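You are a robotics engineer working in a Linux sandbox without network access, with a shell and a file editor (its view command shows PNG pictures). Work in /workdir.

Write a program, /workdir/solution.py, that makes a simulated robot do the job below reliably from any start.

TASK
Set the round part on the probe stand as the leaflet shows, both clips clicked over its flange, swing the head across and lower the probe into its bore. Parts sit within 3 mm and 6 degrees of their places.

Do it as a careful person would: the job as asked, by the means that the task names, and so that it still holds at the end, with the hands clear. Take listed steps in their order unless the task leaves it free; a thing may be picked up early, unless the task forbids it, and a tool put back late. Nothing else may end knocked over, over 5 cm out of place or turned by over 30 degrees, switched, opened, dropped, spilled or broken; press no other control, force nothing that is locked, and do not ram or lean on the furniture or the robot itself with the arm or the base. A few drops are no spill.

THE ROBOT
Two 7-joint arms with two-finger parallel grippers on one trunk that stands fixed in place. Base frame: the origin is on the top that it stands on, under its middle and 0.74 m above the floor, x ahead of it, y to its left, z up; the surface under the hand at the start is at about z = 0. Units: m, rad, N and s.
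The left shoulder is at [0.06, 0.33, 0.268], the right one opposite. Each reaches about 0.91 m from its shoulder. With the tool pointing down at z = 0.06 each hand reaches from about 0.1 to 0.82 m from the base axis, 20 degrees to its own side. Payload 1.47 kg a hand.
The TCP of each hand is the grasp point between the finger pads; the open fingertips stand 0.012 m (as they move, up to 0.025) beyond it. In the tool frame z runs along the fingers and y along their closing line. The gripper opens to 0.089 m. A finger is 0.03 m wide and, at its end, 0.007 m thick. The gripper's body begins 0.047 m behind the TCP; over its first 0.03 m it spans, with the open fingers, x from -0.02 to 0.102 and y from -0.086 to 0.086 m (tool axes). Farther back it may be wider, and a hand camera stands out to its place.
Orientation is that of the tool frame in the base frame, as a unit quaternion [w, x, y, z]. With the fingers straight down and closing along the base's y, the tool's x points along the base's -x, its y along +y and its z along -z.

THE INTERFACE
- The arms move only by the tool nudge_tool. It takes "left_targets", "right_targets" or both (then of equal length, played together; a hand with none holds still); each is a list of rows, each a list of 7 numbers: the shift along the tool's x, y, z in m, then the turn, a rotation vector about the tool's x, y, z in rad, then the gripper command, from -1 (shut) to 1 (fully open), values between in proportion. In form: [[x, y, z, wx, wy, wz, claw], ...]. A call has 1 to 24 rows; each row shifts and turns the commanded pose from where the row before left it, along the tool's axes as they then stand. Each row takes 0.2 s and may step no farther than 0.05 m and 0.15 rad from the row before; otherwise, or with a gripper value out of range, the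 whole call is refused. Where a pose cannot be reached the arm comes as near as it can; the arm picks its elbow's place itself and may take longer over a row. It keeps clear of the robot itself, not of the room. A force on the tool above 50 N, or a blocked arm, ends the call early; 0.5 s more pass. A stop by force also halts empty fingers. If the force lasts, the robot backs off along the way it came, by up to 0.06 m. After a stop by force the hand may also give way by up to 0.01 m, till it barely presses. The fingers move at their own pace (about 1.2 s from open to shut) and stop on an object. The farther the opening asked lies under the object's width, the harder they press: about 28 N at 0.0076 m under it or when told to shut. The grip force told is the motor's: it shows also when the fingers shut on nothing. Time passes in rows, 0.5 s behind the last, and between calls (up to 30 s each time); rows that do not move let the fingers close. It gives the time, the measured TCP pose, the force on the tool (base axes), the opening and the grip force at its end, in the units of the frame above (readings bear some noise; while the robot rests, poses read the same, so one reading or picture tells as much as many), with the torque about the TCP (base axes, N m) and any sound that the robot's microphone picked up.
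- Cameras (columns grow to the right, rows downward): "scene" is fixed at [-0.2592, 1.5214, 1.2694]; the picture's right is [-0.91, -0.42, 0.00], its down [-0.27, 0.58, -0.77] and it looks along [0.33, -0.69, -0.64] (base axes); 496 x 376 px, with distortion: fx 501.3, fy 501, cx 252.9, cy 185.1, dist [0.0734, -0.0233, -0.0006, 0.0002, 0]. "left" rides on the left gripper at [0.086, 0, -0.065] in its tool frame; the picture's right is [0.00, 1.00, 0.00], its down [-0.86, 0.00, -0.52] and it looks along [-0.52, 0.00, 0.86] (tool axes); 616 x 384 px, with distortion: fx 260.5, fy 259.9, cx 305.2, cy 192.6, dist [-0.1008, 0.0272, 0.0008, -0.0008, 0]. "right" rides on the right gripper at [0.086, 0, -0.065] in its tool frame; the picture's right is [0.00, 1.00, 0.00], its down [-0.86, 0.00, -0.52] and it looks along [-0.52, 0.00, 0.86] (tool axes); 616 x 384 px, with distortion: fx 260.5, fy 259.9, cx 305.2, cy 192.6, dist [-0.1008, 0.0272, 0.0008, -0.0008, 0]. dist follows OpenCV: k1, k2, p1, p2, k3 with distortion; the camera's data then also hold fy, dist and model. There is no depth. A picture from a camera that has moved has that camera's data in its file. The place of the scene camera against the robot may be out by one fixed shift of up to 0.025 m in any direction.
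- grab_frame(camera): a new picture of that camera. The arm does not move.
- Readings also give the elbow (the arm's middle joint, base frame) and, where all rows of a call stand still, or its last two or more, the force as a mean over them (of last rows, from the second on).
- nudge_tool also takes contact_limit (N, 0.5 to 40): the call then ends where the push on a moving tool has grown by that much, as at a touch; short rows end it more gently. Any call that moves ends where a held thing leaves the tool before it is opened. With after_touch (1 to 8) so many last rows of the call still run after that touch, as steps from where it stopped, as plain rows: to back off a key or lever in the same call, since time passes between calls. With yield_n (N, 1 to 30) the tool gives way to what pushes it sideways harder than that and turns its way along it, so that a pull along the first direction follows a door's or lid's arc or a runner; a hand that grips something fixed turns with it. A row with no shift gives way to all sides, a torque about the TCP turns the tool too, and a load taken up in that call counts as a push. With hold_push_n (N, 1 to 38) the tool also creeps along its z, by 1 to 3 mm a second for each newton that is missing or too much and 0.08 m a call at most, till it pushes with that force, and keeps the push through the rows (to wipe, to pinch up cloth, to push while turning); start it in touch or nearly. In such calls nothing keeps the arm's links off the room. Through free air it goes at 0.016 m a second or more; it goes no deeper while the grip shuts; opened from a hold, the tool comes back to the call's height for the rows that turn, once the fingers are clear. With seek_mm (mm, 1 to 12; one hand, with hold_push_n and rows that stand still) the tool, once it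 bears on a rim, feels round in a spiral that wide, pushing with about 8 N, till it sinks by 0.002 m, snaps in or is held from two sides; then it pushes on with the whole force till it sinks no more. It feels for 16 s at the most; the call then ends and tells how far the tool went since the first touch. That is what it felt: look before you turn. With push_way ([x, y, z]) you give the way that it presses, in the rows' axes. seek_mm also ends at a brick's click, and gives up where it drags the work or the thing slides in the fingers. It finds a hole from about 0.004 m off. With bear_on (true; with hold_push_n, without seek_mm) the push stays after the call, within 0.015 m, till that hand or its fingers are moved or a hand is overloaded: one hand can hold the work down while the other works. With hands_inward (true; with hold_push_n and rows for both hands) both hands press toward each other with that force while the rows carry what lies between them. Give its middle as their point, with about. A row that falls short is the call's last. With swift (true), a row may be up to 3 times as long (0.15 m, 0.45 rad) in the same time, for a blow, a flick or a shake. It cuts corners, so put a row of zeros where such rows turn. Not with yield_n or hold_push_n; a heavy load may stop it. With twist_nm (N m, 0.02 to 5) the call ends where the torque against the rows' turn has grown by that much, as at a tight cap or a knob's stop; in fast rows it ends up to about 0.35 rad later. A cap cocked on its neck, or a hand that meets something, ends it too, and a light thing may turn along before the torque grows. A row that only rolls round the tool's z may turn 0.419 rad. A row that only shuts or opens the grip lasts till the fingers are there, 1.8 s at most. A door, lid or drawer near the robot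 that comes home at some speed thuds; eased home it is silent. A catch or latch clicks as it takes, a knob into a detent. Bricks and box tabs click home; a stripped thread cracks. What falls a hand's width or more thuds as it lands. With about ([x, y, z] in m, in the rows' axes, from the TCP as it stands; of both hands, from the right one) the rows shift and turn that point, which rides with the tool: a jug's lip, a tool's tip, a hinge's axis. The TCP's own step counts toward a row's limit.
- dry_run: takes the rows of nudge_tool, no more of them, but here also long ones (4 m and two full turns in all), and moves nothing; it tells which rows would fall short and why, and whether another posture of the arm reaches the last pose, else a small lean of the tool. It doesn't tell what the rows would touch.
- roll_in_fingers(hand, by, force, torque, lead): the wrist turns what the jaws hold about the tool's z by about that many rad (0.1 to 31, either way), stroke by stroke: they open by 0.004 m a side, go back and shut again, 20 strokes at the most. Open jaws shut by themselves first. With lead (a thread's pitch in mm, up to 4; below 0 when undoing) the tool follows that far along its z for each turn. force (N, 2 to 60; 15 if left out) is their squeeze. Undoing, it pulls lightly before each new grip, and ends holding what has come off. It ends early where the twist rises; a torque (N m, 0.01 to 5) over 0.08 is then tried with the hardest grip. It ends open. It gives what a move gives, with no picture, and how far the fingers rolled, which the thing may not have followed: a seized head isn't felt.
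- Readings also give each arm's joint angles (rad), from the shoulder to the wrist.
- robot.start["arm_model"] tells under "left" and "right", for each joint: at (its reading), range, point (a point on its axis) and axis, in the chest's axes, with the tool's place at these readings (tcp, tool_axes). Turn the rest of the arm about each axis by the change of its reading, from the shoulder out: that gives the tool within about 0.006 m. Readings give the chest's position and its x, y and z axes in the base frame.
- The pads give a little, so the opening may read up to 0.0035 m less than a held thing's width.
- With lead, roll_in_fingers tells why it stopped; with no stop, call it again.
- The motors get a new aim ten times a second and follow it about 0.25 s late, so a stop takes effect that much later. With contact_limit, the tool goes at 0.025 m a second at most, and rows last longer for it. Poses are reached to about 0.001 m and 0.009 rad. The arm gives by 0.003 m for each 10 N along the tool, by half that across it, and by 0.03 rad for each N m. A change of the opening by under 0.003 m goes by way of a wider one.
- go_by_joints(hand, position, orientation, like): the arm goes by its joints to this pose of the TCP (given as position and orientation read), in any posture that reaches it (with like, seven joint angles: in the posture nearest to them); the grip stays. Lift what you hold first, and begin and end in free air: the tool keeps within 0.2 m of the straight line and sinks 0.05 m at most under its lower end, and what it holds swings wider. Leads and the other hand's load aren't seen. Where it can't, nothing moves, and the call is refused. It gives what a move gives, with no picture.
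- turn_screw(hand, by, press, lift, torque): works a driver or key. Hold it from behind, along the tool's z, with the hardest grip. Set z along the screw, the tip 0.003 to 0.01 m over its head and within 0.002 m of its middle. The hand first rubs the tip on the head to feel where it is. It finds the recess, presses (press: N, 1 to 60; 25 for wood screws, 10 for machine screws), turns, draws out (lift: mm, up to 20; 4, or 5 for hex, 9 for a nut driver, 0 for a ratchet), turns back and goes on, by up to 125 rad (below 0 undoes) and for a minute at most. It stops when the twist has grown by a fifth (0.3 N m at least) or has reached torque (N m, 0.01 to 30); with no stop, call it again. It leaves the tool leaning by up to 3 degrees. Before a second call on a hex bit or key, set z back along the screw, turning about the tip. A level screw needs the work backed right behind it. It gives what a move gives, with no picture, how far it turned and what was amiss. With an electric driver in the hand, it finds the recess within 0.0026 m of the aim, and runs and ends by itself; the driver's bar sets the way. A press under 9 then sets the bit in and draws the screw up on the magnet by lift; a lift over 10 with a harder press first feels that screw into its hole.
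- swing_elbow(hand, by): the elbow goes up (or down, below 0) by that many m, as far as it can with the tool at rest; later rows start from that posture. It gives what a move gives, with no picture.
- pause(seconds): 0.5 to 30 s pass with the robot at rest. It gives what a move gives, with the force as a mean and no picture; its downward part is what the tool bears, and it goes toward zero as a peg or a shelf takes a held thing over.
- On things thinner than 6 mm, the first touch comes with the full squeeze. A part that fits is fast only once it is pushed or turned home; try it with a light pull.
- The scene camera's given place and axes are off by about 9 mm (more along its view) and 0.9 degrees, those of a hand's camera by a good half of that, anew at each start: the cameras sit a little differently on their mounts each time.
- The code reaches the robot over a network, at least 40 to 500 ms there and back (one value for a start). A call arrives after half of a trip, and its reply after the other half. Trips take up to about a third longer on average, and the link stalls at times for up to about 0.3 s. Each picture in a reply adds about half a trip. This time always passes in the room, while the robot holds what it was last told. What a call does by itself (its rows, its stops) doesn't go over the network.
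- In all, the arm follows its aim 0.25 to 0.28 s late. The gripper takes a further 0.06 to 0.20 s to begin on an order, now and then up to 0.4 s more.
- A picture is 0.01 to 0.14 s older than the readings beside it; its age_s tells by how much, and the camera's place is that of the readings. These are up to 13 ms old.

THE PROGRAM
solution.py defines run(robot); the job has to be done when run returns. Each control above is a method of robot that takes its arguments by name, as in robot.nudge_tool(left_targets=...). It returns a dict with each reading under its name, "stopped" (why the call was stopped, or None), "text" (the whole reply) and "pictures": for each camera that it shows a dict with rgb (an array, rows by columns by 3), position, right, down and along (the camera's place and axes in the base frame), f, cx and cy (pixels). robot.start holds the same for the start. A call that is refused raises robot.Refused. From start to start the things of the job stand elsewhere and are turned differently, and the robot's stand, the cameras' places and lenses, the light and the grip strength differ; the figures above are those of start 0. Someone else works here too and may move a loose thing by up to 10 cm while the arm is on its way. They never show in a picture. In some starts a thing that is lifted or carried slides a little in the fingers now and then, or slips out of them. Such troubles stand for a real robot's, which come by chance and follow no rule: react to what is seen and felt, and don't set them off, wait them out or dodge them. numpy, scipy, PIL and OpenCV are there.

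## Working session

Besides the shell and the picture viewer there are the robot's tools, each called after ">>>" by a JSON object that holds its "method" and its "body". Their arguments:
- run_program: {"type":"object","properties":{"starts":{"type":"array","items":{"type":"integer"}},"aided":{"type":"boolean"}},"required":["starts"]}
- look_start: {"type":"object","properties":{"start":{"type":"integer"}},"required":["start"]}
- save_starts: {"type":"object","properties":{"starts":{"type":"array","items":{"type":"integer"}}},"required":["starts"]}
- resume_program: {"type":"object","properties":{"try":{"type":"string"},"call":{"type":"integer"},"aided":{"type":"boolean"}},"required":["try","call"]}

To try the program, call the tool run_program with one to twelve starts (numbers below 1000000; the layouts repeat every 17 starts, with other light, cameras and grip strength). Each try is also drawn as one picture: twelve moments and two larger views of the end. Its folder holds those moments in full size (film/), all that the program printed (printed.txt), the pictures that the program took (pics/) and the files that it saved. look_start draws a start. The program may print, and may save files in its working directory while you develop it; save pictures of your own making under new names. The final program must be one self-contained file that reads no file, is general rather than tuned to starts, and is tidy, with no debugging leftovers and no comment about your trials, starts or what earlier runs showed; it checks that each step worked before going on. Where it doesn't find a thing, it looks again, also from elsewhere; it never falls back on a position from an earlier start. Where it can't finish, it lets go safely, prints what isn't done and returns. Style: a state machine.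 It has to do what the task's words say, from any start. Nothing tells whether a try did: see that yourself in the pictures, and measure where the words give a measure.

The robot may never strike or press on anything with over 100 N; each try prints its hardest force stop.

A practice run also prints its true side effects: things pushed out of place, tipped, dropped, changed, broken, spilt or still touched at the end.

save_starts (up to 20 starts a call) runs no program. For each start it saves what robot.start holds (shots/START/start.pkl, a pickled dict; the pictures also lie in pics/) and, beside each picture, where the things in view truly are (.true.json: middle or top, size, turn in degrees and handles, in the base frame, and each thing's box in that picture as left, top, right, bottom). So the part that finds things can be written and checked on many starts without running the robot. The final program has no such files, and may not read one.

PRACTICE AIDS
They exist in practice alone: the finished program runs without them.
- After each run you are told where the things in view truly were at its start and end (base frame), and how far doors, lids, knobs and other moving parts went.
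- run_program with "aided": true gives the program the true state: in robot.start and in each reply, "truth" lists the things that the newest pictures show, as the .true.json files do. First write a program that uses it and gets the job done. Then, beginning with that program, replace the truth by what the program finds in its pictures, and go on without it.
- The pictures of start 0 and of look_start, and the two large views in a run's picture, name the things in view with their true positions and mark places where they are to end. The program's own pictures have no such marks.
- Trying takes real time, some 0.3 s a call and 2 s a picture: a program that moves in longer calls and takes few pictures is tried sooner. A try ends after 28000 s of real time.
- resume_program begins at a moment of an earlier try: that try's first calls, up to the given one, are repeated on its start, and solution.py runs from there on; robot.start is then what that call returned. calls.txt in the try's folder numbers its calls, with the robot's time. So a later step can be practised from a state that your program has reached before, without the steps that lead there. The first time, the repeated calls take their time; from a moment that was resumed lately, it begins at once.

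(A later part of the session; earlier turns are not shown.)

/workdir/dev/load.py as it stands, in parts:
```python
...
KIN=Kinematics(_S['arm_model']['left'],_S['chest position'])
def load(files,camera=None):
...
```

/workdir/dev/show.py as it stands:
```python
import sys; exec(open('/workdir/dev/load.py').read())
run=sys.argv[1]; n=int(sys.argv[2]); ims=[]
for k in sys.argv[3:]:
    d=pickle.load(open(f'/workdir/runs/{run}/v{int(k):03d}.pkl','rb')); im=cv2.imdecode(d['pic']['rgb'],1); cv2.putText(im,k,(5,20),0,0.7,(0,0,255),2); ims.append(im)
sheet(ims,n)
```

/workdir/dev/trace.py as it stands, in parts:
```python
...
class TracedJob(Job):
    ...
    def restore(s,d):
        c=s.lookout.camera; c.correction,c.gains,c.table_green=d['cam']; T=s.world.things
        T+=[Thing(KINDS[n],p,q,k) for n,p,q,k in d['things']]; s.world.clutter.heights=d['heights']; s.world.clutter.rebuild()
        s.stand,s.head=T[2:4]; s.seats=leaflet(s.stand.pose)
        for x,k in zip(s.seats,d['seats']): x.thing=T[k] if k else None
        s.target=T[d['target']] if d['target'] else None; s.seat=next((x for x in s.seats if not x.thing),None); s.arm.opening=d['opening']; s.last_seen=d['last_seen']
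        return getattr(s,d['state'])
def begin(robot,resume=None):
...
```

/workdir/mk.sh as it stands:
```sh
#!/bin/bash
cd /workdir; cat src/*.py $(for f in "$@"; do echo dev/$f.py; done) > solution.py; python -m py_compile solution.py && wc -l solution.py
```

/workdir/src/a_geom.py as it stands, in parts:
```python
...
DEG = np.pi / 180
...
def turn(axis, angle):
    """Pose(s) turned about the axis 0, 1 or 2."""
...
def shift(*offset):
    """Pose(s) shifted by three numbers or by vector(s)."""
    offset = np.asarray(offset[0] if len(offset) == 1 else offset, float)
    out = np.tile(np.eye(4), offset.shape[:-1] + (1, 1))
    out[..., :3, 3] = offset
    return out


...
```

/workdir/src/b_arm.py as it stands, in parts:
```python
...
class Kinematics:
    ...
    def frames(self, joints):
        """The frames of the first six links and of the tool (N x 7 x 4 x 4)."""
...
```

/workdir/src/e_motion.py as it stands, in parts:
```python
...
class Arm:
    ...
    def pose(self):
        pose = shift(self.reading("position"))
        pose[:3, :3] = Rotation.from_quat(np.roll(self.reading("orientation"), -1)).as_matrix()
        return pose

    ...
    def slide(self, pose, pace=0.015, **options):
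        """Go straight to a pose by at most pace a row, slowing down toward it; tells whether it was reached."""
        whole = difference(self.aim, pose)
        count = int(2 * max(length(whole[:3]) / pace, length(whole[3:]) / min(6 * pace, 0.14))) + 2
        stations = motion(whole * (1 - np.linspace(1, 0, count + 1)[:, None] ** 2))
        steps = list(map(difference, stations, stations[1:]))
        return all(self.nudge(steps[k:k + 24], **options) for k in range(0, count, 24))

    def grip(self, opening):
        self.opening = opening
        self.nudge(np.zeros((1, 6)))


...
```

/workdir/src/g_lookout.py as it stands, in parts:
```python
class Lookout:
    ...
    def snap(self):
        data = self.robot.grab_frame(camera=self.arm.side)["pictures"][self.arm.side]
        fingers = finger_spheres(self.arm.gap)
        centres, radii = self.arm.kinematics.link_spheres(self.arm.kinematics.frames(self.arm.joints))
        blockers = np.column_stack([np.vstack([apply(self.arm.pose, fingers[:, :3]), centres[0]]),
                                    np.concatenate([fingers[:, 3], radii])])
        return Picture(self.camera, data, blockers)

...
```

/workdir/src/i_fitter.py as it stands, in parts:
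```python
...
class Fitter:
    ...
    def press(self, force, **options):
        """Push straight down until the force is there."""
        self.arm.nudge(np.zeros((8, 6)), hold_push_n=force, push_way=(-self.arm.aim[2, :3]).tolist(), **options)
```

```bash
cd /workdir && grep '^#' runs/018_start4/log.txt | grep -v STATE | cut -c1-200 | head -90; echo; grep '^#' runs/018_start9/log.txt | grep -v STATE | cut -c1-200 | head -60
```

```text
# cam [ 2.7  1.4 10.9 -0.  -2.  -0.3] stand [264.2 517.3   0. ]
#     holder q0.84 mid [269.6 339.2  10.2] tilt 0.0 axis -139 x 0/0
#     glass insert q0.50 mid [ 92.3 658.9   6. ] tilt 0.7 axis -160 x 19/1
#     centring pin q0.77 mid [345.  244.7  18.6] tilt 10.6 axis 117 x 83/-9
#     centring pin q0.74 mid [285.9 240.3  18.4] tilt 7.7 axis 92 x -28/4
#     centring pin q0.69 mid [232.5 606.5  18.6] tilt 1.8 axis -130 x 69/2
#     round part q0.73 mid [118.9 517.2  12. ] tilt 2.0 axis 63 x 160/0
#     clip q0.67 mid [408.8 370.2  11. ] tilt 94.4 axis -164 x 107/9
#     clip q0.66 mid [167.  418.4   7. ] tilt 81.8 axis 61 x -29/-4
#     glass insert q0.74 mid [ 92.3 659.8   7.2] tilt 1.5 axis 93 x 112/-1
# option the glass insert 4.0 lean [1, 0] [ 0.   0.  29.3]
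# load [0.96 0.97] 0.65 [ 1.7 -0.3 -1.  -0.5 -1.5 -0. ] 2.1
# load [0.98 0.98] 0.81 [-0.1  0.3 -0.2  0.   0.4  0. ] 0.4
# height 3.7 rise 0.0
# height -0.9
# check 0.61 [-0.9  0.7 -0.9 -0.4  1.2 -0. ]
#     centring pin q0.83 mid [343.8 245.8  18.8] tilt 0.4 axis -9 x -29/-0
# option centring pin 1 1.26 lean [20, 20] [16.2 -0.  41.7]
# load [0.99 0.99] 0.19 [ 1.8 -2.1 -0.8 -1.9 -3.  -0.1] 2.7
# load [0.99 1.  ] 0.74 [ 0.7 -0.   0.2 -0.7 -1.4  0. ] 0.6
# height 11.2 rise 0.0
# height -0.3
# check 0.66 [ 0.1 -0.2 -0.4  1.4 -0.8  0. ]
#     centring pin q0.86 mid [285.4 241.9  18.7] tilt 0.5 axis 126 x 44/-0
# option centring pin 2 1.06 lean [0, 0] [ 9.   0.  41.4]
# load [0.95 0.87] 0.79 [ 0.3 -0.9 -1.4 -2.2 -0.7  0. ] 1.7
# height 11.3 rise 0.0
# height 0.0
# check 0.64 [-0.2 -0.2  0.3  0.4 -0.4 -0. ]
#     centring pin q0.77 mid [232.4 606.8  19.1] tilt 0.7 axis -125 x 29/1
# option centring pin 3 1.18 lean [11, 10] [12.6 -0.  41.1]
# load [0.96 0.94] 0.4 [ 1.6  3.5 -2.   2.3 -1.3  0. ] 4.2
# load [0.99 0.99] 0.96 [ 0.2  0.7 -0.7  0.2 -0.   0. ] 1.0
# height 10.5 rise -0.0
# height -2.1
# check 0.7 [-0.3 -0.2 -0.  -0.2  0.3 -0. ]
#     round part q0.72 mid [118.4 517.7  12.4] tilt 0.6 axis -3 x -99/0
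# option the round part 1.79 lean [20, 20] [-17.5   0.   36.2]
# load [0.76 0.76] 0.62 [-0.7 -0.9 -0.7 -0.8  2.1  0.1] 1.5
# height 0.5 rise 0.0
# check 0.61 [-0.9 -0.6  0.8  0.1 -2.9 -0. ]
#     clip q0.62 mid [408.4 370.5   8.1] tilt 89.1 axis -164 x 106/-3
# option the left clip 7.08 lean [49, 40] [20. -0. 56.]
# option the holder 4.52 lean [10, 80] [-51.9  -0.   30.5]
# option the holder 4.49 lean [10, 80] [-51.9  -0.   30.5]
# option the holder 4.47 lean [10, 80] [-51.9  -0.   30.5]
# load [0.16 0.2 ] 0.01 [-0.  -0.8 -0.7  0.3 -0.   0.1] 1.2
# height 10.0 rise 0.0
# height -4.3
#     clip q0.62 mid [313.3 379.3  31.3] tilt 1.0 axis -170 x 48/1
# option the left clip 1.39 lean [1, 0] [ 0.  0. 61.]
# load [0.21 0.22] 0.15 [ 0.2 -0.   0.3 -0.   0.1  0. ] 0.3
# height 9.4 rise -0.0
# height -0.7
# height -0.7
# height -0.7
# height -0.7
# height -0.7
# height -5.8
# check 0.58 [ 0.6 -0.3 -1.3  0.8 -0.1  0.1]
#     clip q0.58 mid [165.5 417.6   6.7] tilt 87.6 axis 60 x -29/-3
# option the holder 6.52 lean [8, 80] [-48.9  -0.   30.5]
# SETBACK no clear way for the arm
# cam [ 2.7  1.4 10.9 -0.  -2.  -0.3] stand [264.2 517.3   0. ]
#     holder q0.84 mid [269.6 339.2  10.2] tilt 0.0 axis -139 x 0/0
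#     glass insert q0.74 mid [264.2 517.2  42. ] tilt 0.0 axis -42 x 0/-0
#     centring pin q0.83 mid [299.8 517.3  46.5] tilt 0.0 axis -42 x 0/-0
#     centring pin q0.86 mid [239.  542.4  46.5] tilt 0.0 axis -42 x 0/-0
#     centring pin q0.77 mid [239.  492.   46.5] tilt 0.0 axis -42 x 0/-0
#     round part q0.72 mid [264.2 517.2  61. ] tilt 0.0 axis -42 x 0/-0
#     clip q0.62 mid [264.2 557.7  52. ] tilt 0.0 axis -42 x -90/-0
#     clip q0.73 mid [166.  525.1   7. ] tilt 86.5 axis -119 x 151/-6
#     clip q0.54 mid [166.3 525.2   7.5] tilt 87.8 axis -121 x 149/-7
# SETBACK the fingers cannot get at the clip
#     clip q0.59 mid [166.4 525.5   7.4] tilt 88.5 axis -121 x 149/-4
# SETBACK the fingers cannot get at the clip
#     clip q0.56 mid [166.7 524.9   8.1] tilt 88.8 axis -122 x 149/-9
# SETBACK the fingers cannot get at the clip
#     clip q0.59 mid [166.5 526.    8. ] tilt 88.9 axis -120 x 150/-4
# SETBACK the fingers cannot get at the clip
#     clip q0.60 mid [166.4 525.3   7. ] tilt 86.0 axis -120 x 150/-6
# SETBACK the fingers cannot get at the clip
#     clip q0.59 mid [166.5 525.2   7.5] tilt 89.7 axis -121 x 149/-6
# SETBACK the fingers cannot get at the clip
#     clip q0.60 mid [166.1 525.2   7.5] tilt 87.5 axis -120 x 150/-5
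# SETBACK the fingers cannot get at the clip
#     clip q0.59 mid [166.5 525.3   7.4] tilt 89.2 axis -121 x 149/-5
# SETBACK the fingers cannot get at the clip

# cam [ 4.7  3.9 -4.5 -3.   2.   3.1] stand [264.  518.3  -0.5]
#     holder q0.76 mid [280.3 320.6   8.9] tilt 0.0 axis -93 x 8/0
#     glass insert q0.49 mid [332.4 699.9   6.3] tilt 0.4 axis 7 x 55/-0
#     centring pin q0.78 mid [389.3 379.6  18. ] tilt 9.5 axis 139 x -103/5
#     centring pin q0.74 mid [193.5 332.6  18.9] tilt 9.1 axis 93 x 142/-6
#     centring pin q0.72 mid [240.1 425.7  19. ] tilt 1.0 axis 128 x 22/0
#     round part q0.72 mid [118.7 499.6  11.6] tilt 1.8 axis 25 x 22/-2
#     clip q0.58 mid [403.3 419.8   7.7] tilt 79.7 axis 10 x -79/-2
#     clip q0.54 mid [197.1 257.3   8.4] tilt 81.8 axis 150 x -120/-3
#     glass insert q0.80 mid [331.7 700.    6.6] tilt 0.9 axis 59 x 168/0
# option the glass insert 6.58 lean [59, 60] [-21.1   0.   24.3]
# load [0.91 0.91] 0.59 [ 1.  -0.1  0.2  1.3 -2.1 -0.1] 1.0
# height 0.2 rise 0.0
# check 0.65 [-0.2  1.  -0.5 -0.3  0.9 -0. ]
#     centring pin q0.80 mid [389.2 380.2  18.1] tilt 1.5 axis -131 x 144/-0
# option centring pin 1 1.26 lean [20, 20] [16.2  0.  41.7]
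# load [0.99 0.98] 0.46 [-3.6  1.  -0.3  1.   3.5 -0. ] 3.5
# load [0.95 0.95] 0.92 [-0.6  0.1 -0.1  0.7  2.5 -0. ] 1.0
# height 11.6 rise 0.0
# height -0.9
# check 0.64 [ 0.8 -0.2 -0.4  0.6 -1.  -0. ]
#     centring pin q0.75 mid [193.1 333.2  18.2] tilt 1.4 axis 2 x 173/1
# option centring pin 2 1.54 lean [31, 30] [-22.5   0.   38.6]
# load [0. 0.] 0.0 [-0.  0. -0.  0.  0. -0.] 0.0
# height 0.2 rise -0.0
# check 0.61 [ 0.6  0.  -0.2  0.2  0.1 -0. ]
#     centring pin q0.87 mid [240.3 425.5  18.5] tilt 0.3 axis -119 x -129/-0
# option centring pin 3 1.59 lean [20, 20] [-19.2   0.   40.2]
# load [0. 0.] 0.0 [ 0.2  0.1 -0.4 -0.6  1.   0. ] 1.1
# height 0.6 rise 0.3
# check 0.59 [-0.2 -0.5  0.3 -0.4 -0.1 -0. ]
#     round part q0.72 mid [118.5 499.3  11.9] tilt 0.3 axis -122 x -152/-0
# option the round part 1.98 lean [30, 30] [-20.  -0.  35.]
# SETBACK the round part is not in the fingers
# cam [ 4.7  3.9 -4.5 -3.   2.   3.1] stand [264.  518.3  -0.5]
#     holder q0.76 mid [280.3 320.6   8.9] tilt 0.0 axis -93 x 8/0
#     glass insert q0.80 mid [264.1 518.4  41.5] tilt 0.0 axis 54 x -0/-0
#     centring pin q0.80 mid [299.7 518.3  46. ] tilt 0.0 axis 54 x -0/-0
#     centring pin q0.75 mid [238.9 543.6  46. ] tilt 0.0 axis 54 x -0/-0
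#     centring pin q0.87 mid [238.8 493.2  46. ] tilt 0.0 axis 54 x -0/-0
#     round part q0.81 mid [130.7 593.9  11.3] tilt 0.0 axis -101 x -30/-0
#     clip q0.63 mid [197.1 257.7   7.1] tilt 87.5 axis 152 x -118/-7
#     clip q0.63 mid [403.2 420.5   7.3] tilt 88.3 axis 7 x -82/-2
#     round part q0.78 mid [130.9 593.6  11.9] tilt 0.1 axis 176 x 73/0
# option the round part 1.32 lean [0, 0] [ 0.   0.  37.2]
# load [0.69 0.69] 0.39 [ 0.7  0.  -0.2 -0.  -2.9  0. ] 1.0
# height 0.3 rise 0.0
# check 0.62 [-0.4  0.2  0.5 -0.8 -1.4 -0. ]
#     clip q0.57 mid [197.4 257.5   6.6] tilt 87.5 axis 151 x -119/-2
# SETBACK the fingers cannot get at the clip
#     clip q0.64 mid [402.9 419.9   7.7] tilt 91.0 axis 9 x -81/-3
# SETBACK the fingers cannot get at the clip
#     clip q0.63 mid [402.9 420.4   7. ] tilt 88.8 axis 8 x -82/-1
# SETBACK the fingers cannot get at the clip
#     clip q0.54 mid [197.7 257.9   7.3] tilt 88.8 axis 152 x -119/-6
# SETBACK the fingers cannot get at the clip
#     clip q0.65 mid [402.9 420.5   7.1] tilt 89.0 axis 8 x -82/-2
# SETBACK the fingers cannot get at the clip
#     clip q0.53 mid [197.3 257.7   6.8] tilt 88.3 axis 151 x -119/-5
# SETBACK the fingers cannot get at the clip
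```

```bash
cd /workdir && awk '/STATE put/{p=1} /STATE check|STATE inspect|STATE recover/{p=0} p' runs/018_start4/log.txt | sed 's/stopped in row . (left hand): it sank and bears again, or is held from two sides; the commanded pose is now the measured one/SANK/; s/.push_way.: \[[^]]*\]//' | cut -c1-300
```

```text
# STATE put call 47
48 t87.6 go_by_joints -> [264.6 516.7 109.4] F [-0.1, 0.5, -0.8] gap 51.8 26.7 [-0.5 -0.5 -0.3  2.9 -0.2  0.8 -2.7]
49 PIC v014
# load [0.96 0.97] 0.65 [ 1.7 -0.3 -1.  -0.5 -1.5 -0. ] 2.1
50 t90.0 go_by_joints -> [264.8 516.7 110.5] F [0.3, 0.5, -1.2] gap 51.8 27.2 [-0.7 -0.5 -0.   2.9  0.   0.8 -1.6]
51 PIC v015
# load [0.98 0.98] 0.81 [-0.1  0.3 -0.2  0.   0.4  0. ] 0.4
52 t92.5 nudge6 [-1.  -0.3 37. ] c-1.00 {'contact_limit': 4.0} -> [265.4 516.3  73.6] F [-0.2, 0.5, -1.6] gap 51.8 26.6
53 t93.8 nudge7 [-0.3 -0.1 11. ] c-1.00 {'contact_limit': 4.0} -> [265.2 516.3  69.4] F [0.5, -0.1, 0.5] gap 51.8 27.1 stopped in row 3 touch
# height 3.7 rise 0.0
54 t102.0 nudge8 [0. 0. 0.] c-1.00 {'hold_push_n': 8, , 'seek_mm': 5} -> [263.4 517.6  64.8] F [0.4, -1.1, -0.6] gap 51.8 27.1 the left tool went since the first touch: [-0.0012, -0.0001, -0.0021] SANK
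# height -0.9
55 t103.6 nudge1 [0. 0. 0.] c0.31  -> [263.4 517.6  64.8] F [-0.8, -0.6, 0.1] gap 57.9 0.1
56 t105.8 nudge8 [  0.9   0.3 -45.9] c0.31  -> [263.3 517.9 110.8] F [-0.3, 0.2, -0.3] gap 57.9 0.1
# STATE put call 78
79 t142.7 go_by_joints -> [313.3 382.9 121.9] F [-0.4, -0.3, -0.5] gap 12.0 27.7 [-0.7 -0.8  0.3  3.   0.7  0.9  1.8]
80 t144.0 go_by_joints -> [300.8 517.7 116.2] F [-0.7, -0.4, -0.6] gap 12.0 28.0 [-1.1 -0.6  0.4  3.   0.8  0.6  1.8]
81 PIC v023
# load [0.99 0.99] 0.19 [ 1.8 -2.1 -0.8 -1.9 -3.  -0.1] 2.7
82 t145.2 go_by_joints -> [301.4 518.  117.3] F [-0.2, 1.6, -0.7] gap 12.0 28.0 [-1.1 -0.6  0.5  2.9  0.7  0.7  1.8]
83 PIC v024
# load [0.99 1.  ] 0.74 [ 0.7 -0.   0.2 -0.7 -1.4  0. ] 0.6
84 t147.5 nudge5 [ 8.5 -0.1 28.8] c-1.00 {'contact_limit': 4.0} -> [301.2 518.2  87.4] F [0.0, 0.0, -0.4] gap 12.0 27.3
85 t148.8 nudge11 [ 5.1 -0.1 17.3] c-1.00 {'contact_limit': 4.0} -> [301.4 518.1  83.7] F [0.6, -0.4, 0.8] gap 12.0 28.0 stopped in row 3 touch
# height 11.2 rise 0.0
86 t153.6 nudge8 [0. 0. 0.] c-1.00 {'hold_push_n': 8, , 'seek_mm': 5} -> [303.3 517.   72.2] F [0.4, 0.2, 1.3] gap 12.0 27.8 the left tool went since the first touch: [0.001, -0.0017, -0.0115] SANK
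# height -0.3
87 t155.2 nudge1 [0. 0. 0.] c-0.59  -> [303.4 517.   72.2] F [-0.1, 0.1, 0.2] gap 17.6 0.0
88 t157.4 nudge8 [-13.5   0.6 -43.2] c-0.59  -> [303.6 517.3 117.7] F [0.6, 0.8, -0.5] gap 17.6 0.0
# STATE put call 112
113 t198.1 go_by_joints -> [264.5 324.5 113.6] F [0.3, -1.3, 0.8] gap 11.9 27.8 [ 0.5 -0.7 -0.3  2.9 -0.4  1.1 -2.4]
114 t200.2 go_by_joints -> [232.8 548.7 114.8] F [-0.5, -0.1, -0.3] gap 11.9 28.3 [-0.7 -0.5 -0.3  2.9 -0.2  0.8 -1.6]
115 PIC v032
# load [0.95 0.87] 0.79 [ 0.3 -0.9 -1.4 -2.2 -0.7  0. ] 1.7
116 t202.5 nudge5 [ 0. -0. 30.] c-1.00 {'contact_limit': 4.0} -> [232.3 548.9  84.6] F [0.1, 0.3, 0.4] gap 11.9 28.0
117 t203.9 nudge11 [ 0. -0. 18.] c-1.00 {'contact_limit': 4.0} -> [232.6 549.9  80.8] F [-0.4, 0.1, 0.7] gap 11.9 27.3 stopped in row 4 touch
# height 11.3 rise 0.0
118 t206.6 nudge8 [0. 0. 0.] c-1.00 {'hold_push_n': 8, , 'seek_mm': 5} -> [231.6 549.7  69.5] F [0.1, 0.6, 0.7] gap 11.9 27.9 the left tool went since the first touch: [-0.001, -0.0005, -0.0108] SANK
# height 0.0
119 t208.1 nudge1 [0. 0. 0.] c-0.59  -> [231.6 549.7  69.5] F [-0.4, 0.1, 0.5] gap 17.6 0.1
120 t210.2 nudge7 [  0.1  -0.2 -45. ] c-0.59  -> [231.7 549.7 114.7] F [-0.5, -0.4, 0.2] gap 17.6 0.1
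# STATE put call 142
143 t247.5 go_by_joints -> [178.5 543.3 117.9] F [0.1, -0.3, -0.7] gap 11.9 27.8 [-0.9 -0.6  0.   2.9 -0.3  0.9 -1.7]
144 t250.2 go_by_joints -> [235.7 488.1 115.5] F [-0.6, 0.5, 0.4] gap 11.9 27.9 [-0.8 -0.5  0.   2.8  0.   1.   0. ]
145 PIC v040
# load [0.96 0.94] 0.4 [ 1.6  3.5 -2.   2.3 -1.3  0. ] 4.2
146 t251.4 go_by_joints -> [236.2 489.3 117.4] F [0.2, 0.2, 0.0] gap 11.9 27.4 [-0.8 -0.6  0.   2.9  0.   1.   0. ]
147 PIC v041
# load [0.99 0.99] 0.96 [ 0.2  0.7 -0.7  0.2 -0.   0. ] 1.0
148 t253.7 nudge5 [ 3.9  0.  29.8] c-1.00 {'contact_limit': 4.0} -> [235.9 489.2  87. ] F [0.4, -0.3, -0.7] gap 11.9 28.0
149 t255.1 nudge11 [ 2.3  0.  17.9] c-1.00 {'contact_limit': 4.0} -> [236.3 489.5  82.8] F [0.0, -0.7, 0.0] gap 11.9 27.8 stopped in row 4 touch
# height 10.5 rise -0.0
150 t262.9 nudge8 [0. 0. 0.] c-1.00 {'hold_push_n': 8, , 'seek_mm': 5} -> [233.5 487.4  70.2] F [0.7, 0.4, 1.0] gap 11.9 27.9 the left tool went since the first touch: [-0.0032, -0.0026, -0.0124] SANK
# height -2.1
151 t263.9 nudge1 [0. 0. 0.] c-0.59  -> [233.4 487.3  70.1] F [0.5, 0.0, -0.5] gap 17.9 0.0
152 t266.2 nudge8 [ -5.2  -0.1 -46.9] c-0.59  -> [233.8 487.3 117.5] F [1.2, 1.1, 0.4] gap 17.9 0.0
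# STATE put call 175
176 t310.6 go_by_joints -> [138.1 537.  115.6] F [0.6, -0.8, -1.6] gap 38.0 28.0 [-1.1 -0.6 -0.4  2.9  0.   1.  -2.4]
177 t312.1 go_by_joints -> [268.1 515.3 135.2] F [0.1, 0.5, -1.8] gap 38.0 27.8 [-1.1 -0.6  0.2  2.9  0.6  0.9 -1.9]
178 PIC v049
# load [0.76 0.76] 0.62 [-0.7 -0.9 -0.7 -0.8  2.1  0.1] 1.5
179 t314.2 nudge5 [-8.9  0.  24.4] c-1.00 {'contact_limit': 4.0} -> [267.7 514.4 108.2] F [0.1, -0.3, -0.6] gap 38.0 27.8
180 t316.9 nudge13 [-7.5  0.  20.7] c-1.00 {'contact_limit': 4.0} -> [267.4 515.   90.1] F [0.1, -0.2, -0.7] gap 38.0 27.9 stopped in row 10 touch
# height 0.5 rise 0.0
181 t317.9 nudge1 [0. 0. 0.] c-0.04  -> [267.3 515.   90. ] F [0.2, 0.5, 0.2] gap 42.1 0.1
182 t320.0 nudge7 [ 15.2   0.3 -41.8] c-0.04  -> [267.2 515.4 134.9] F [0.0, 0.4, -0.5] gap 42.1 0.0
# STATE put call 206
207 t366.1 go_by_joints -> [394.3 327.5 135.3] F [-0.4, 0.4, 0.0] gap 15.9 28.1 [-0.7 -0.6  0.8  2.8  0.7  0.7  2.8]
207 go_by_joints REFUSED it found no way there; nothing moved [ 1.07  0.35 -0.57  2.16 -0.42  1.71  2.75]
208 t368.1 go_by_joints -> [323.6 220.  126.9] F [1.1, -0.2, -0.5] gap 15.9 27.5 [ 0.2 -0.1  0.1  2.5  0.2  1.2  2.8]
209 t369.9 go_by_joints -> [346.4 313.  160. ] F [0.1, 0.6, -0.4] gap 15.9 27.4 [ 1.   0.3 -0.6  2.2 -0.4  1.7  2.8]
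210 t371.0 go_by_joints -> [317.  351.2 110.2] F [0.3, -0.3, -1.3] gap 15.9 28.4 [ 1.   0.6 -0.6  2.2 -0.4  1.6  2.7]
211 PIC v057
# load [0.16 0.2 ] 0.01 [-0.  -0.8 -0.7  0.3 -0.   0.1] 1.2
212 t373.3 nudge5 [-29.5  -0.    5.2] c-1.00 {'contact_limit': 4.0} -> [316.7 350.5  79.4] F [0.3, 0.2, 0.2] gap 15.9 28.2
213 t374.7 nudge10 [-17.7  -0.    3.1] c-1.00 {'contact_limit': 4.0} -> [316.4 350.5  74.7] F [-0.8, -0.5, -1.0] gap 15.9 27.4 stopped in row 4 touch
# height 10.0 rise 0.0
214 t393.1 nudge8 [0. 0. 0.] c-1.00 {'hold_push_n': 8, , 'seek_mm': 5} -> [321.9 348.4  60.4] F [0.7, 6.9, 8.0] gap 15.9 27.9 the left tool went since the first touch: [0.0055, -0.0021, -0.0035]
# height -4.3
215 t394.6 nudge1 [0. 0. 0.] c-0.50  -> [321.8 348.5  60.5] F [-0.7, -0.6, -0.3] gap 21.5 0.0
216 t396.9 nudge8 [48.6  0.3 -7.9] c-0.50  -> [322.  344.9 107.6] F [0.4, 0.3, -0.2] gap 21.5 0.1
# STATE put call 230
231 t434.6 go_by_joints -> [311.9 466.9 252.9] F [0.4, 0.8, 0.7] gap 16.1 27.9 [-0.4 -0.7 -0.1  2.6 -0.1  1.2 -0.7]
232 t436.8 go_by_joints -> [284.2 572.3 198.8] F [0.7, 0.4, -0.5] gap 16.1 27.7 [-0.8 -0.5 -0.1  2.6  0.   1.   0.4]
233 t438.1 go_by_joints -> [264.4 566.8 134.6] F [-1.0, 0.2, -1.2] gap 16.1 27.8 [-0.8 -0.4 -0.   2.7 -0.   0.8  0.7]
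234 PIC v062
# load [0.21 0.22] 0.15 [ 0.2 -0.   0.3 -0.   0.1  0. ] 0.3
235 t440.4 nudge5 [-0.  0. 30.] c-1.00 {'contact_limit': 4.0} -> [263.9 567.  104.7] F [0.2, 0.1, -0.2] gap 16.1 27.9
236 t441.8 nudge11 [-0.  0. 18.] c-1.00 {'contact_limit': 4.0} -> [264.1 567.4  99.2] F [-0.3, 1.3, 1.0] gap 16.1 28.0 stopped in row 4 touch
# height 9.4 rise -0.0
237 t444.3 nudge8 [0. 0. 0.] c-1.00 {'hold_push_n': 8, , 'seek_mm': 5} -> [263.8 568.1  89.1] F [-0.2, 1.3, 0.0] gap 16.1 28.2 the left tool went since the first touch: [-0.0007, 0.0008, -0.0097] heard: snap SANK
# height -0.7
238 PIC v063
239 t446.8 nudge8 [0. 0. 0.] c-1.00 {'hold_push_n': 6, } -> [263.8 568.1  89.1] F [-1.7, -0.2, 6.1] gap 16.1 27.5
# height -0.7
240 t449.1 nudge8 [0. 0. 0.] c-1.00 {'hold_push_n': 10, } -> [263.8 568.1  89.1] F [-3.7, -3.2, 10.6] gap 16.1 27.4
# height -0.7
241 t451.3 nudge8 [0. 0. 0.] c-1.00 {'hold_push_n': 14, } -> [263.8 568.1  89.1] F [-4.5, -4.3, 12.5] gap 16.1 27.9
# height -0.7
242 t453.6 nudge8 [0. 0. 0.] c-1.00 {'hold_push_n': 18, } -> [263.8 568.1  89.1] F [-5.6, -5.5, 14.9] gap 16.1 27.7
# height -0.7
243 t455.8 nudge8 [0. 0. 0.] c-1.00 {'hold_push_n': 24, } -> [263.8 569.3  84. ] F [-7.5, -5.4, 21.8] gap 16.1 27.9
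# height -5.8
244 t457.4 nudge1 [0. 0. 0.] c-0.50  -> [263.9 569.3  83.8] F [0.2, 0.0, 0.4] gap 22.2 0.0 heard: pop
245 t459.7 nudge8 [  0.1  -0.1 -50.8] c-0.50  -> [264.6 567.8 125.7] F [0.7, 0.2, -0.4] gap 22.2 0.0
# STATE put call 271
# SETBACK no clear way for the arm
```

```bash
cd /workdir && ls runs/018_start4/s*.pkl runs/018_start9/s*.pkl | tr '\n' ' ' | sed 's/runs.018_//g'; sed -n '/^246 /,/^275 /p' runs/018_start4/log.txt | cut -c1-220; cat > dev/off.py <<'E'
exec(open('/workdir/dev/load.py').read())
_d=describe
exec(open('/workdir/dev/trace.py').read())
class Fake:
    class Refused(Exception): pass
    calls=0
    def note(s,*a): print('#',*[round(float(x),2) if isinstance(x,np.floating) else x for x in a])
def offline(run,call):
    d=pickle.load(open(f'/workdir/runs/{run}/s{call:03d}.pkl','rb')); r=Fake(); r.start=dict(d['start'])
    job=TracedJob(r); job.restore(d); setq(job,d['joints']); return job
def setq(job,q):
    T=KIN.frames(q)[0,6]; job.arm.reply={**job.arm.reply,'left_joint angles':q,'left_position':T[:3,3],'left_orientation':np.roll(Rotation.from_matrix(T[:3,:3]).as_quat(),1)}
def pics(run,ks,job): return load([f'/workdir/runs/{run}/v{k:03d}.pkl' for k in ks],job.lookout.camera)
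E
python dev/show.py 018_start4 3 23 32 40 14 49 57 58 62 63
```

```text
start4/s030.pkl start4/s041.pkl start4/s056.pkl start4/s065.pkl start4/s072.pkl start4/s088.pkl start4/s099.pkl start4/s106.pkl start4/s120.pkl start4/s128.pkl start4/s136.pkl start4/s152.pkl start4/s161.pkl start4/s169.pkl start4/s182.pkl start4/s191.pkl start4/s200.pkl start4/s216.pkl start4/s224.pkl start4/s245.pkl start4/s254.pkl start4/s262.pkl start9/s028.pkl start9/s040.pkl start9/s061.pkl start9/s071.pkl start9/s081.pkl start9/s097.pkl start9/s108.pkl start9/s117.pkl start9/s131.pkl start9/s140.pkl start9/s150.pkl start9/s165.pkl start9/s173.pkl start9/s181.pkl start9/s190.pkl start9/s198.pkl start9/s205.pkl start9/s218.pkl start9/s228.pkl start9/s239.pkl start9/s245.pkl start9/s251.pkl start9/s258.pkl start9/s264.pkl start9/s271.pkl start9/s277.pkl start9/s284.pkl start9/s290.pkl 246 t461.8 nudge1 [0. 0. 0.] c1.00  -> [264.5 568.  126.7] F [0.8, -0.2, 0.3] gap 88.6 0.1
247 t462.9 go_by_joints -> [267.6 550.2 139.9] F [-0.3, -0.9, 0.0] gap 88.6 0.0 [-0.9 -0.4 -0.   2.7  0.2  0.9  0.8]
248 PIC v064
249 t465.5 go_by_joints -> [298.8 486.8 175.5] F [1.1, 0.1, -0.3] gap 88.6 0.0 [-1.1 -0.7  0.4  2.8  0.5  1.   1.9]
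250 t466.8 go_by_joints -> [260.5 564.5 140.6] F [-0.2, -0.1, -0.3] gap 88.6 0.0 [-1.2 -0.7  0.3  2.9  0.7  0.7  1.9]
251 PIC v065
252 t468.6 go_by_joints -> [274.2 470.5 139.1] F [0.9, -0.6, 0.3] gap 88.6 0.1 [-0.8 -0.7  0.2  2.9  0.3  0.9  2.1]
253 t470.7 go_by_joints -> [292.1 461.6 124.4] F [-0.3, -0.9, -0.3] gap 88.6 0.1 [-0.1 -0.3  0.2  2.8 -0.8  1.2  2.5]
254 PIC v066
# check 0.58 [ 0.6 -0.3 -1.3  0.8 -0.1  0.1]
# STATE choose call 254
# STATE inspect call 254
255 t473.7 go_by_joints -> [205.1 465.9 129.4] F [0.2, 0.4, 0.3] gap 88.6 0.1 [-0.3 -0.6  0.   2.9 -0.4  1.2  1.2]
256 t475.7 go_by_joints -> [162.9 424.3  96.7] F [-0.7, 0.1, -0.8] gap 88.6 0.0 [-0.5 -0.7 -0.3  3.  -0.2  1.2  0.2]
257 PIC v067
258 t479.8 go_by_joints -> [214.5 328.4  80.4] F [-0.1, -0.6, -0.5] gap 88.6 0.2 [-0.7 -0.3  1.3  2.8 -0.2  1.2  2.7]
259 PIC v068
260 t483.8 go_by_joints -> [195.5 447.6 316. ] F [0.0, -0.1, -0.6] gap 88.6 0.0 [-0.4 -0.3 -0.4  2.2  0.1  2.2  2.4]
261 t485.9 go_by_joints -> [106.3 514.7  80.4] F [-0.4, -0.2, -0.2] gap 88.6 0.0 [-0.2  0.9 -1.5  2.5  0.8  1.8  2.8]
262 PIC v069
#     clip q0.58 mid [165.5 417.6   6.7] tilt 87.6 axis 60 x -29/-3
# STATE plan call 262
# option the holder 6.52 lean [8, 80] [-48.9  -0.   30.5]
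# STATE pick call 262
263 t494.1 nudge1 [0. 0. 0.] c-0.46  -> [106.4 514.7  80.3] F [-0.1, 0.3, 0.7] gap 24.5 0.1
264 t496.4 go_by_joints -> [163.7 640.3 143.7] F [-0.5, 0.1, 1.4] gap 24.5 0.1 [-0.1  0.4 -1.6  2.3  0.8  1.6  1.8]
265 t499.0 go_by_joints -> [246.4 798.4 175.8] F [1.1, 0.9, 0.6] gap 24.5 0.1 [-0.  -0.1 -1.2  2.4  1.6  0.4  0.3]
266 t501.5 go_by_joints -> [186.1 591.8 145.4] F [0.8, 0.9, 0.1] gap 24.5 0.1 [ 0.2 -0.6 -1.   2.6  2.4 -0.8 -1.2]
267 t503.2 go_by_joints -> [171.7 445.9  75. ] F [0.5, -0.4, 0.4] gap 24.5 0.0 [ 0.8 -0.6 -1.3  2.8  2.4 -0.9 -1.9]
268 PIC v070
269 t506.4 nudge10 [ 5.9  2.3 44.5] c-0.46 {'contact_limit': 4.0} -> [172.3 446.7  29.8] F [-0.2, 0.2, -0.3] gap 24.5 0.0
270 t507.7 nudge1 [0. 0. 0.] c-1.00  -> [172.3 446.8  29.9] F [0.7, -0.4, -0.3] gap 16.0 27.8
271 t509.9 nudge8 [ -5.9  -2.3 -44.5] c-1.00  -> [171.9 446.5  74.4] F [0.1, -0.4, -0.3] gap 16.0 28.4
# STATE put call 271
# SETBACK no clear way for the arm
# STATE recover call 271
# STATE choose call 271
# STATE search call 271
272 t531.7 nudge1 [0. 0. 0.] c1.00  -> [171.8 446.5  74.2] F [-0.9, 0.3, 0.2] gap 89.0 0.0
273 t533.0 go_by_joints -> [192.1 442.7 184.6] F [-0.5, 0.6, -0.3] gap 89.0 0.1 [ 0.7 -0.7 -0.9  2.6  2.7 -1.2 -2.3]
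274 PIC v071
275 t534.4 go_by_joints -> [163.3 467.6 193.5] F [-0.2, 0.2, -0.5] gap 89.0 0.0 [ 0.6 -0.6 -1.   2.5  2.6 -1.3 -2.3]
```

View /workdir/pics/a.png

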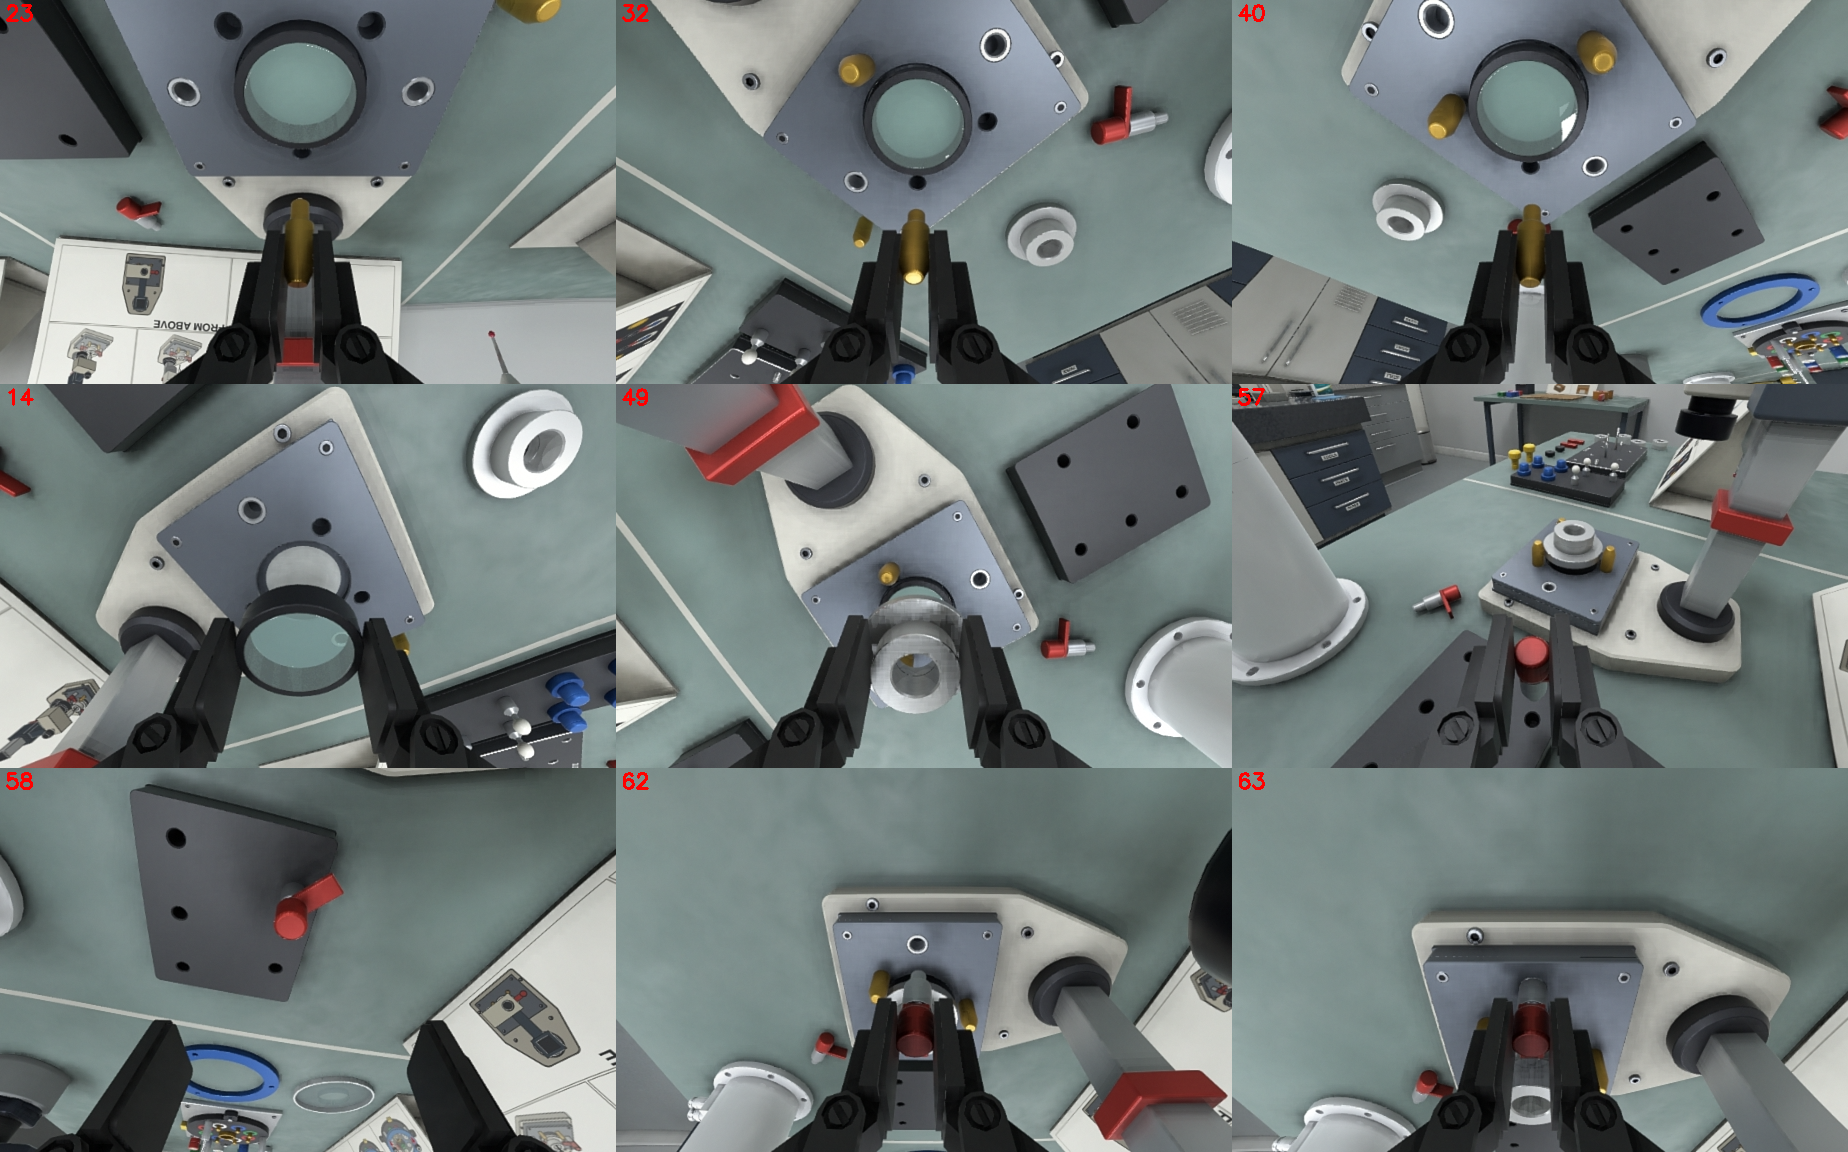

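```bash
cd /workdir && cat > dev/x.py <<'E'
def run(robot):
    job,_=begin(robot,('018_start4',224)); a=job.arm; f=job.fitter; n=job.lookout.robot.note; a.opening=0
    T=a.pose.copy()
    n('open'); a.grip(0.022); a.grip(0)
    for lim in (3,5,8,12,16):
        n('pull',lim); a.slide(shift(0,0,0.005)@a.aim,0.001,contact_limit=lim); s=a.reply['text']; a.slide(T,0.002,contact_limit=6)
        if 'pop' in s: break
    n('press'); f.press(8)
    n('out'); a.slide(shift(0,0,0.02)@T,0.003)
    for ang in (90,20,10,5):
        n('spin',ang); U=shift(T[:3,3])@turn(2,ang*DEG)@shift(-T[:3,3])@T
        a.slide(shift(0,0,0.008)@U); a.slide(shift(0,0,-0.002)@U,0.002,contact_limit=3); f.press(4); f.press(8)
        a.slide(shift(0,0,0.008)@a.aim,0.003)
    job.lookout.snap()
E
./mk.sh hook trace x
```

```text
1534 solution.py
```

>>> {"method": "resume_program", "body": {"try": "018_start4", "call": 237}}

```text
start 4: the program ran to its end; ended at 517 s after 33 calls; force stops 0; side effects: pr clip1 is still touched; picture: runs/019_start4/film.png
truly, at the start (base frame, m): glass insert middle [0.092, 0.66, 0.007], turned 59.0 degrees; round part middle [0.118, 0.519, 0.012], turned -26.0 degrees; centring pin middle [0.285, 0.243, 0.019], turned 30.0 degrees; centring pin middle [0.232, 0.607, 0.019], turned -133.0 degrees; centring pin middle [0.343, 0.246, 0.019], turned 81.0 degrees; stage clip middle [0.166, 0.419, 0.007], turned 115.0 degrees; stage clip middle [0.408, 0.371, 0.007], turned -109.0 degrees; leaflet middle [0.623, -0.115, 0.133], turned -90.0 degrees; blue mandrel middle [0.058, 0.75, 0.025], turned 90.0 degrees; blue mandrel middle [0.112, 0.75, 0.025], turned 90.0 degrees; clear window ring middle [0.436, 0.071, 0.004], turned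 90.0 degrees; blue mandrel middle [0.058, 0.804, 0.025], turned 90.0 degrees; datum ball middle [0.166, 0.75, 0.031], turned 90.0 degrees; blue mandrel middle [0.112, 0.804, 0.025], turned 90.0 degrees; datum ball middle [0.166, 0.804, 0.031], turned 90.0 degrees; carrying knob middle [-0.01, 0.818, 0.02], turned 90.0 degrees
truly, at the end (base frame, m): glass insert middle [0.265, 0.518, 0.042], turned 86.0 degrees; round part middle [0.263, 0.517, 0.061], turned 13.0 degrees; centring pin middle [0.238, 0.543, 0.047], turned -165.0 degrees; centring pin middle [0.238, 0.492, 0.047], turned 6.0 degrees; stage clip middle [0.166, 0.419, 0.007], turned 115.0 degrees; stage clip middle [0.264, 0.559, 0.058], turned 2.0 degrees; swivel column middle [0.386, 0.518, 0.118], turned to 0.0 degrees (shut 0.0, open 90.0); small probe head middle [0.37, 0.6, 0.2], slid to 0.0 (shut 0.0, open 0.05); datum ball middle [0.166, 0.75, 0.031], turned 90.0 degrees; pin holder middle [0.272, 0.342, 0.01], turned -89.0 degrees; blue mandrel middle [0.112, 0.75, 0.025], turned 90.0 degrees; datum ball middle [0.22, 0.804, 0.031], turned 90.0 degrees; mandrel holder middle [0.139, 0.777, 0.01], turned -90.0 degrees; datum ball middle [0.166, 0.804, 0.031], turned 90.0 degrees; blue mandrel middle [0.058, 0.75, 0.025], turned 90.0 degrees; blue mandrel middle [0.112, 0.804, 0.025], turned 90.0 degrees
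truly, parts that move: small probe head slides from 0 (shut) to 50 (open) mm: 0 at the start, 0 to 0 on the way, 0 at the end; swivel column turns from 0 (shut) to 90 (open) degrees: 0 at the start, 0 to 0 on the way, 0 at the end
```

```bash
cd /workdir && cat > lg <<'E'
#!/bin/bash
# compact log: lg run [from] [to]
sed 's/stopped in row . (left hand): it sank and bears again, or is held from two sides; the commanded pose is now the measured one/SANK/; s/.push_way.: \[[^]]*\]//; s/go_by_joints/go/; s/.contact_limit.: /lim/; s/the left tool went since the first touch/went/; s/  */ /g' /workdir/runs/$1*/log.txt | awk -v a=${2:-0} -v b=${3:-99999} '$1+0>0{c=$1+0} c>=a&&c<=b' | cut -c1-${W:-260}
E
chmod +x lg; ls runs | tail -2; ./lg 019
```

```text
018_start9
019_start4
# open
225 t447.6 nudge1 [0. 0. 0.] c-0.50 -> [263.6 568.6 88.4] F [-0.4, 0.7, -0.1] gap 21.4 0.1
226 t449.9 nudge1 [0. 0. 0.] c-1.00 -> [263.7 568.7 88.4] F [-0.6, -1.2, 3.3] gap 16.3 28.0
# pull 3
227 t451.3 nudge11 [ 0. 0. -5.] c-1.00 {lim3} -> [263.7 568.7 88.4] F [-0.9, 1.3, -0.5] gap 16.3 27.8 stopped in row 4 touch
228 t452.3 nudge2 [ 0. 0. -0.1] c-1.00 {lim6} -> [263.7 568.7 88.4] F [-0.4, 0.2, -0.1] gap 16.3 28.3
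# pull 5
229 t453.8 nudge11 [ 0. 0. -5.] c-1.00 {lim5} -> [263.7 568.7 88.4] F [0.2, 0.5, -0.3] gap 16.3 27.5 stopped in row 4 touch
230 t454.8 nudge2 [ 0. 0. -0.1] c-1.00 {lim6} -> [263.7 568.7 88.4] F [0.2, -0.4, -0.9] gap 16.3 28.1
# pull 8
231 t457.7 nudge11 [ 0. 0. -5.] c-1.00 {lim8} -> [263.6 568.8 94. ] F [0.3, 0.6, -0.7] gap 16.3 28.3 heard: pop
232 t459.7 nudge7 [-0. -0. 5.] c-1.00 {lim6} -> [263.3 568.5 89.5] F [0.4, -0.1, 0.2] gap 16.3 27.3
# press
233 t462.0 nudge8 [0. 0. 0.] c-1.00 {'hold_push_n': 8, } -> [263.6 568.8 88.6] F [-2.4, -2.7, 7.6] gap 16.3 27.8 heard: snap
# out
234 t465.6 nudge15 [ -0. 0.2 -19.9] c-1.00 -> [263.4 568.6 105.1] F [0.2, -0.1, -0.9] gap 16.3 28.1 heard: pop
# spin 90
235 t471.1 nudge24 [-0. -0. 10.7] c-1.00 -> [263.3 568.6 94.4] F [-0.8, -0.1, -0.6] gap 16.3 27.8
236 t474.1 nudge12 [-0. -0. 1.3] c-1.00 -> [263.5 568.5 93.6] F [-0.1, 0.5, -1.4] gap 16.3 27.5
237 t475.8 nudge12 [-0. -0. 10.] c-1.00 {lim3} -> [263. 568. 88.8] F [0.8, 0.0, -2.9] gap 16.3 27.8 heard: snap stopped in row 5 touch
238 t478.1 nudge8 [0. 0. 0.] c-1.00 {'hold_push_n': 4, } -> [263. 568. 88.8] F [-1.1, -1.7, 3.8] gap 16.3 27.6
239 t480.3 nudge8 [0. 0. 0.] c-1.00 {'hold_push_n': 8, } -> [263. 568. 88.7] F [-2.6, -2.5, 9.1] gap 16.3 28.5
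240 t482.4 nudge7 [ 0. 0. -8.] c-1.00 -> [263.2 568.5 93.6] F [-0.3, 0.1, 0.1] gap 16.3 27.9 heard: pop
# spin 20
241 t487.8 nudge24 [-0.2 0.9 0.2] c-1.00 -> [263.6 568.8 93.8] F [0.1, -0.3, 0.2] gap 16.3 27.9
242 t489.5 nudge5 [0. 0. 0.] c-1.00 -> [263.6 568.8 93.4] F [1.0, 0.3, -0.3] gap 16.3 27.6
243 t491.3 nudge12 [-0. -0. 10.] c-1.00 {lim3} -> [263.6 568.8 88.6] F [0.2, -0.5, -1.0] gap 16.3 28.0 heard: snap stopped in row 6 touch
244 t493.5 nudge8 [0. 0. 0.] c-1.00 {'hold_push_n': 4, } -> [263.6 568.8 88.6] F [-2.1, -1.7, 3.2] gap 16.3 28.0
245 t495.8 nudge8 [0. 0. 0.] c-1.00 {'hold_push_n': 8, } -> [263.6 568.8 88.6] F [-3.1, -3.5, 8.0] gap 16.3 27.9
246 t497.8 nudge7 [ 0. 0. -8.] c-1.00 -> [263.5 568.7 94.2] F [-0.1, 0.1, -0.4] gap 16.3 27.9 heard: pop
# spin 10
247 t499.5 nudge5 [-0.1 0.1 0.1] c-1.00 -> [263.6 568.6 93.4] F [0.2, 0.7, 0.0] gap 16.3 28.0
248 t501.2 nudge12 [-0. -0. 10.] c-1.00 {lim3} -> [263.6 568.5 88.7] F [0.4, -0.3, -1.6] gap 16.3 28.3 heard: snap stopped in row 5 touch
249 t503.4 nudge8 [0. 0. 0.] c-1.00 {'hold_push_n': 4, } -> [263.6 568.5 88.7] F [-1.2, -1.9, 3.3] gap 16.3 27.8
250 t505.7 nudge8 [0. 0. 0.] c-1.00 {'hold_push_n': 8, } -> [263.6 568.5 88.7] F [-3.0, -3.6, 7.4] gap 16.3 28.0
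251 t507.8 nudge7 [ 0.1 0. -8. ] c-1.00 -> [263.5 568.5 93.5] F [-0.3, 0.6, -0.3] gap 16.3 27.7 heard: pop
# spin 5
252 t509.0 nudge3 [0.2 0.1 0.2] c-1.00 -> [263.4 569. 93.1] F [-0.2, 0.0, -1.1] gap 16.3 27.7
253 t510.7 nudge12 [-0. -0. 10.] c-1.00 {lim3} -> [263.6 568.7 88.7] F [0.7, -0.5, -1.5] gap 16.3 27.9 heard: snap stopped in row 5 touch
254 t512.9 nudge8 [0. 0. 0.] c-1.00 {'hold_push_n': 4, } -> [263.6 568.7 88.7] F [-1.4, -1.9, 2.6] gap 16.3 28.3
255 t515.2 nudge8 [0. 0. 0.] c-1.00 {'hold_push_n': 8, } -> [263.6 568.7 88.7] F [-2.0, -3.3, 6.9] gap 16.3 27.6
256 t517.2 nudge7 [ 0. 0. -8.] c-1.00 -> [263.6 568.6 94.3] F [0.2, 0.9, -0.5] gap 16.3 27.8 heard: pop
257 PIC v000
```

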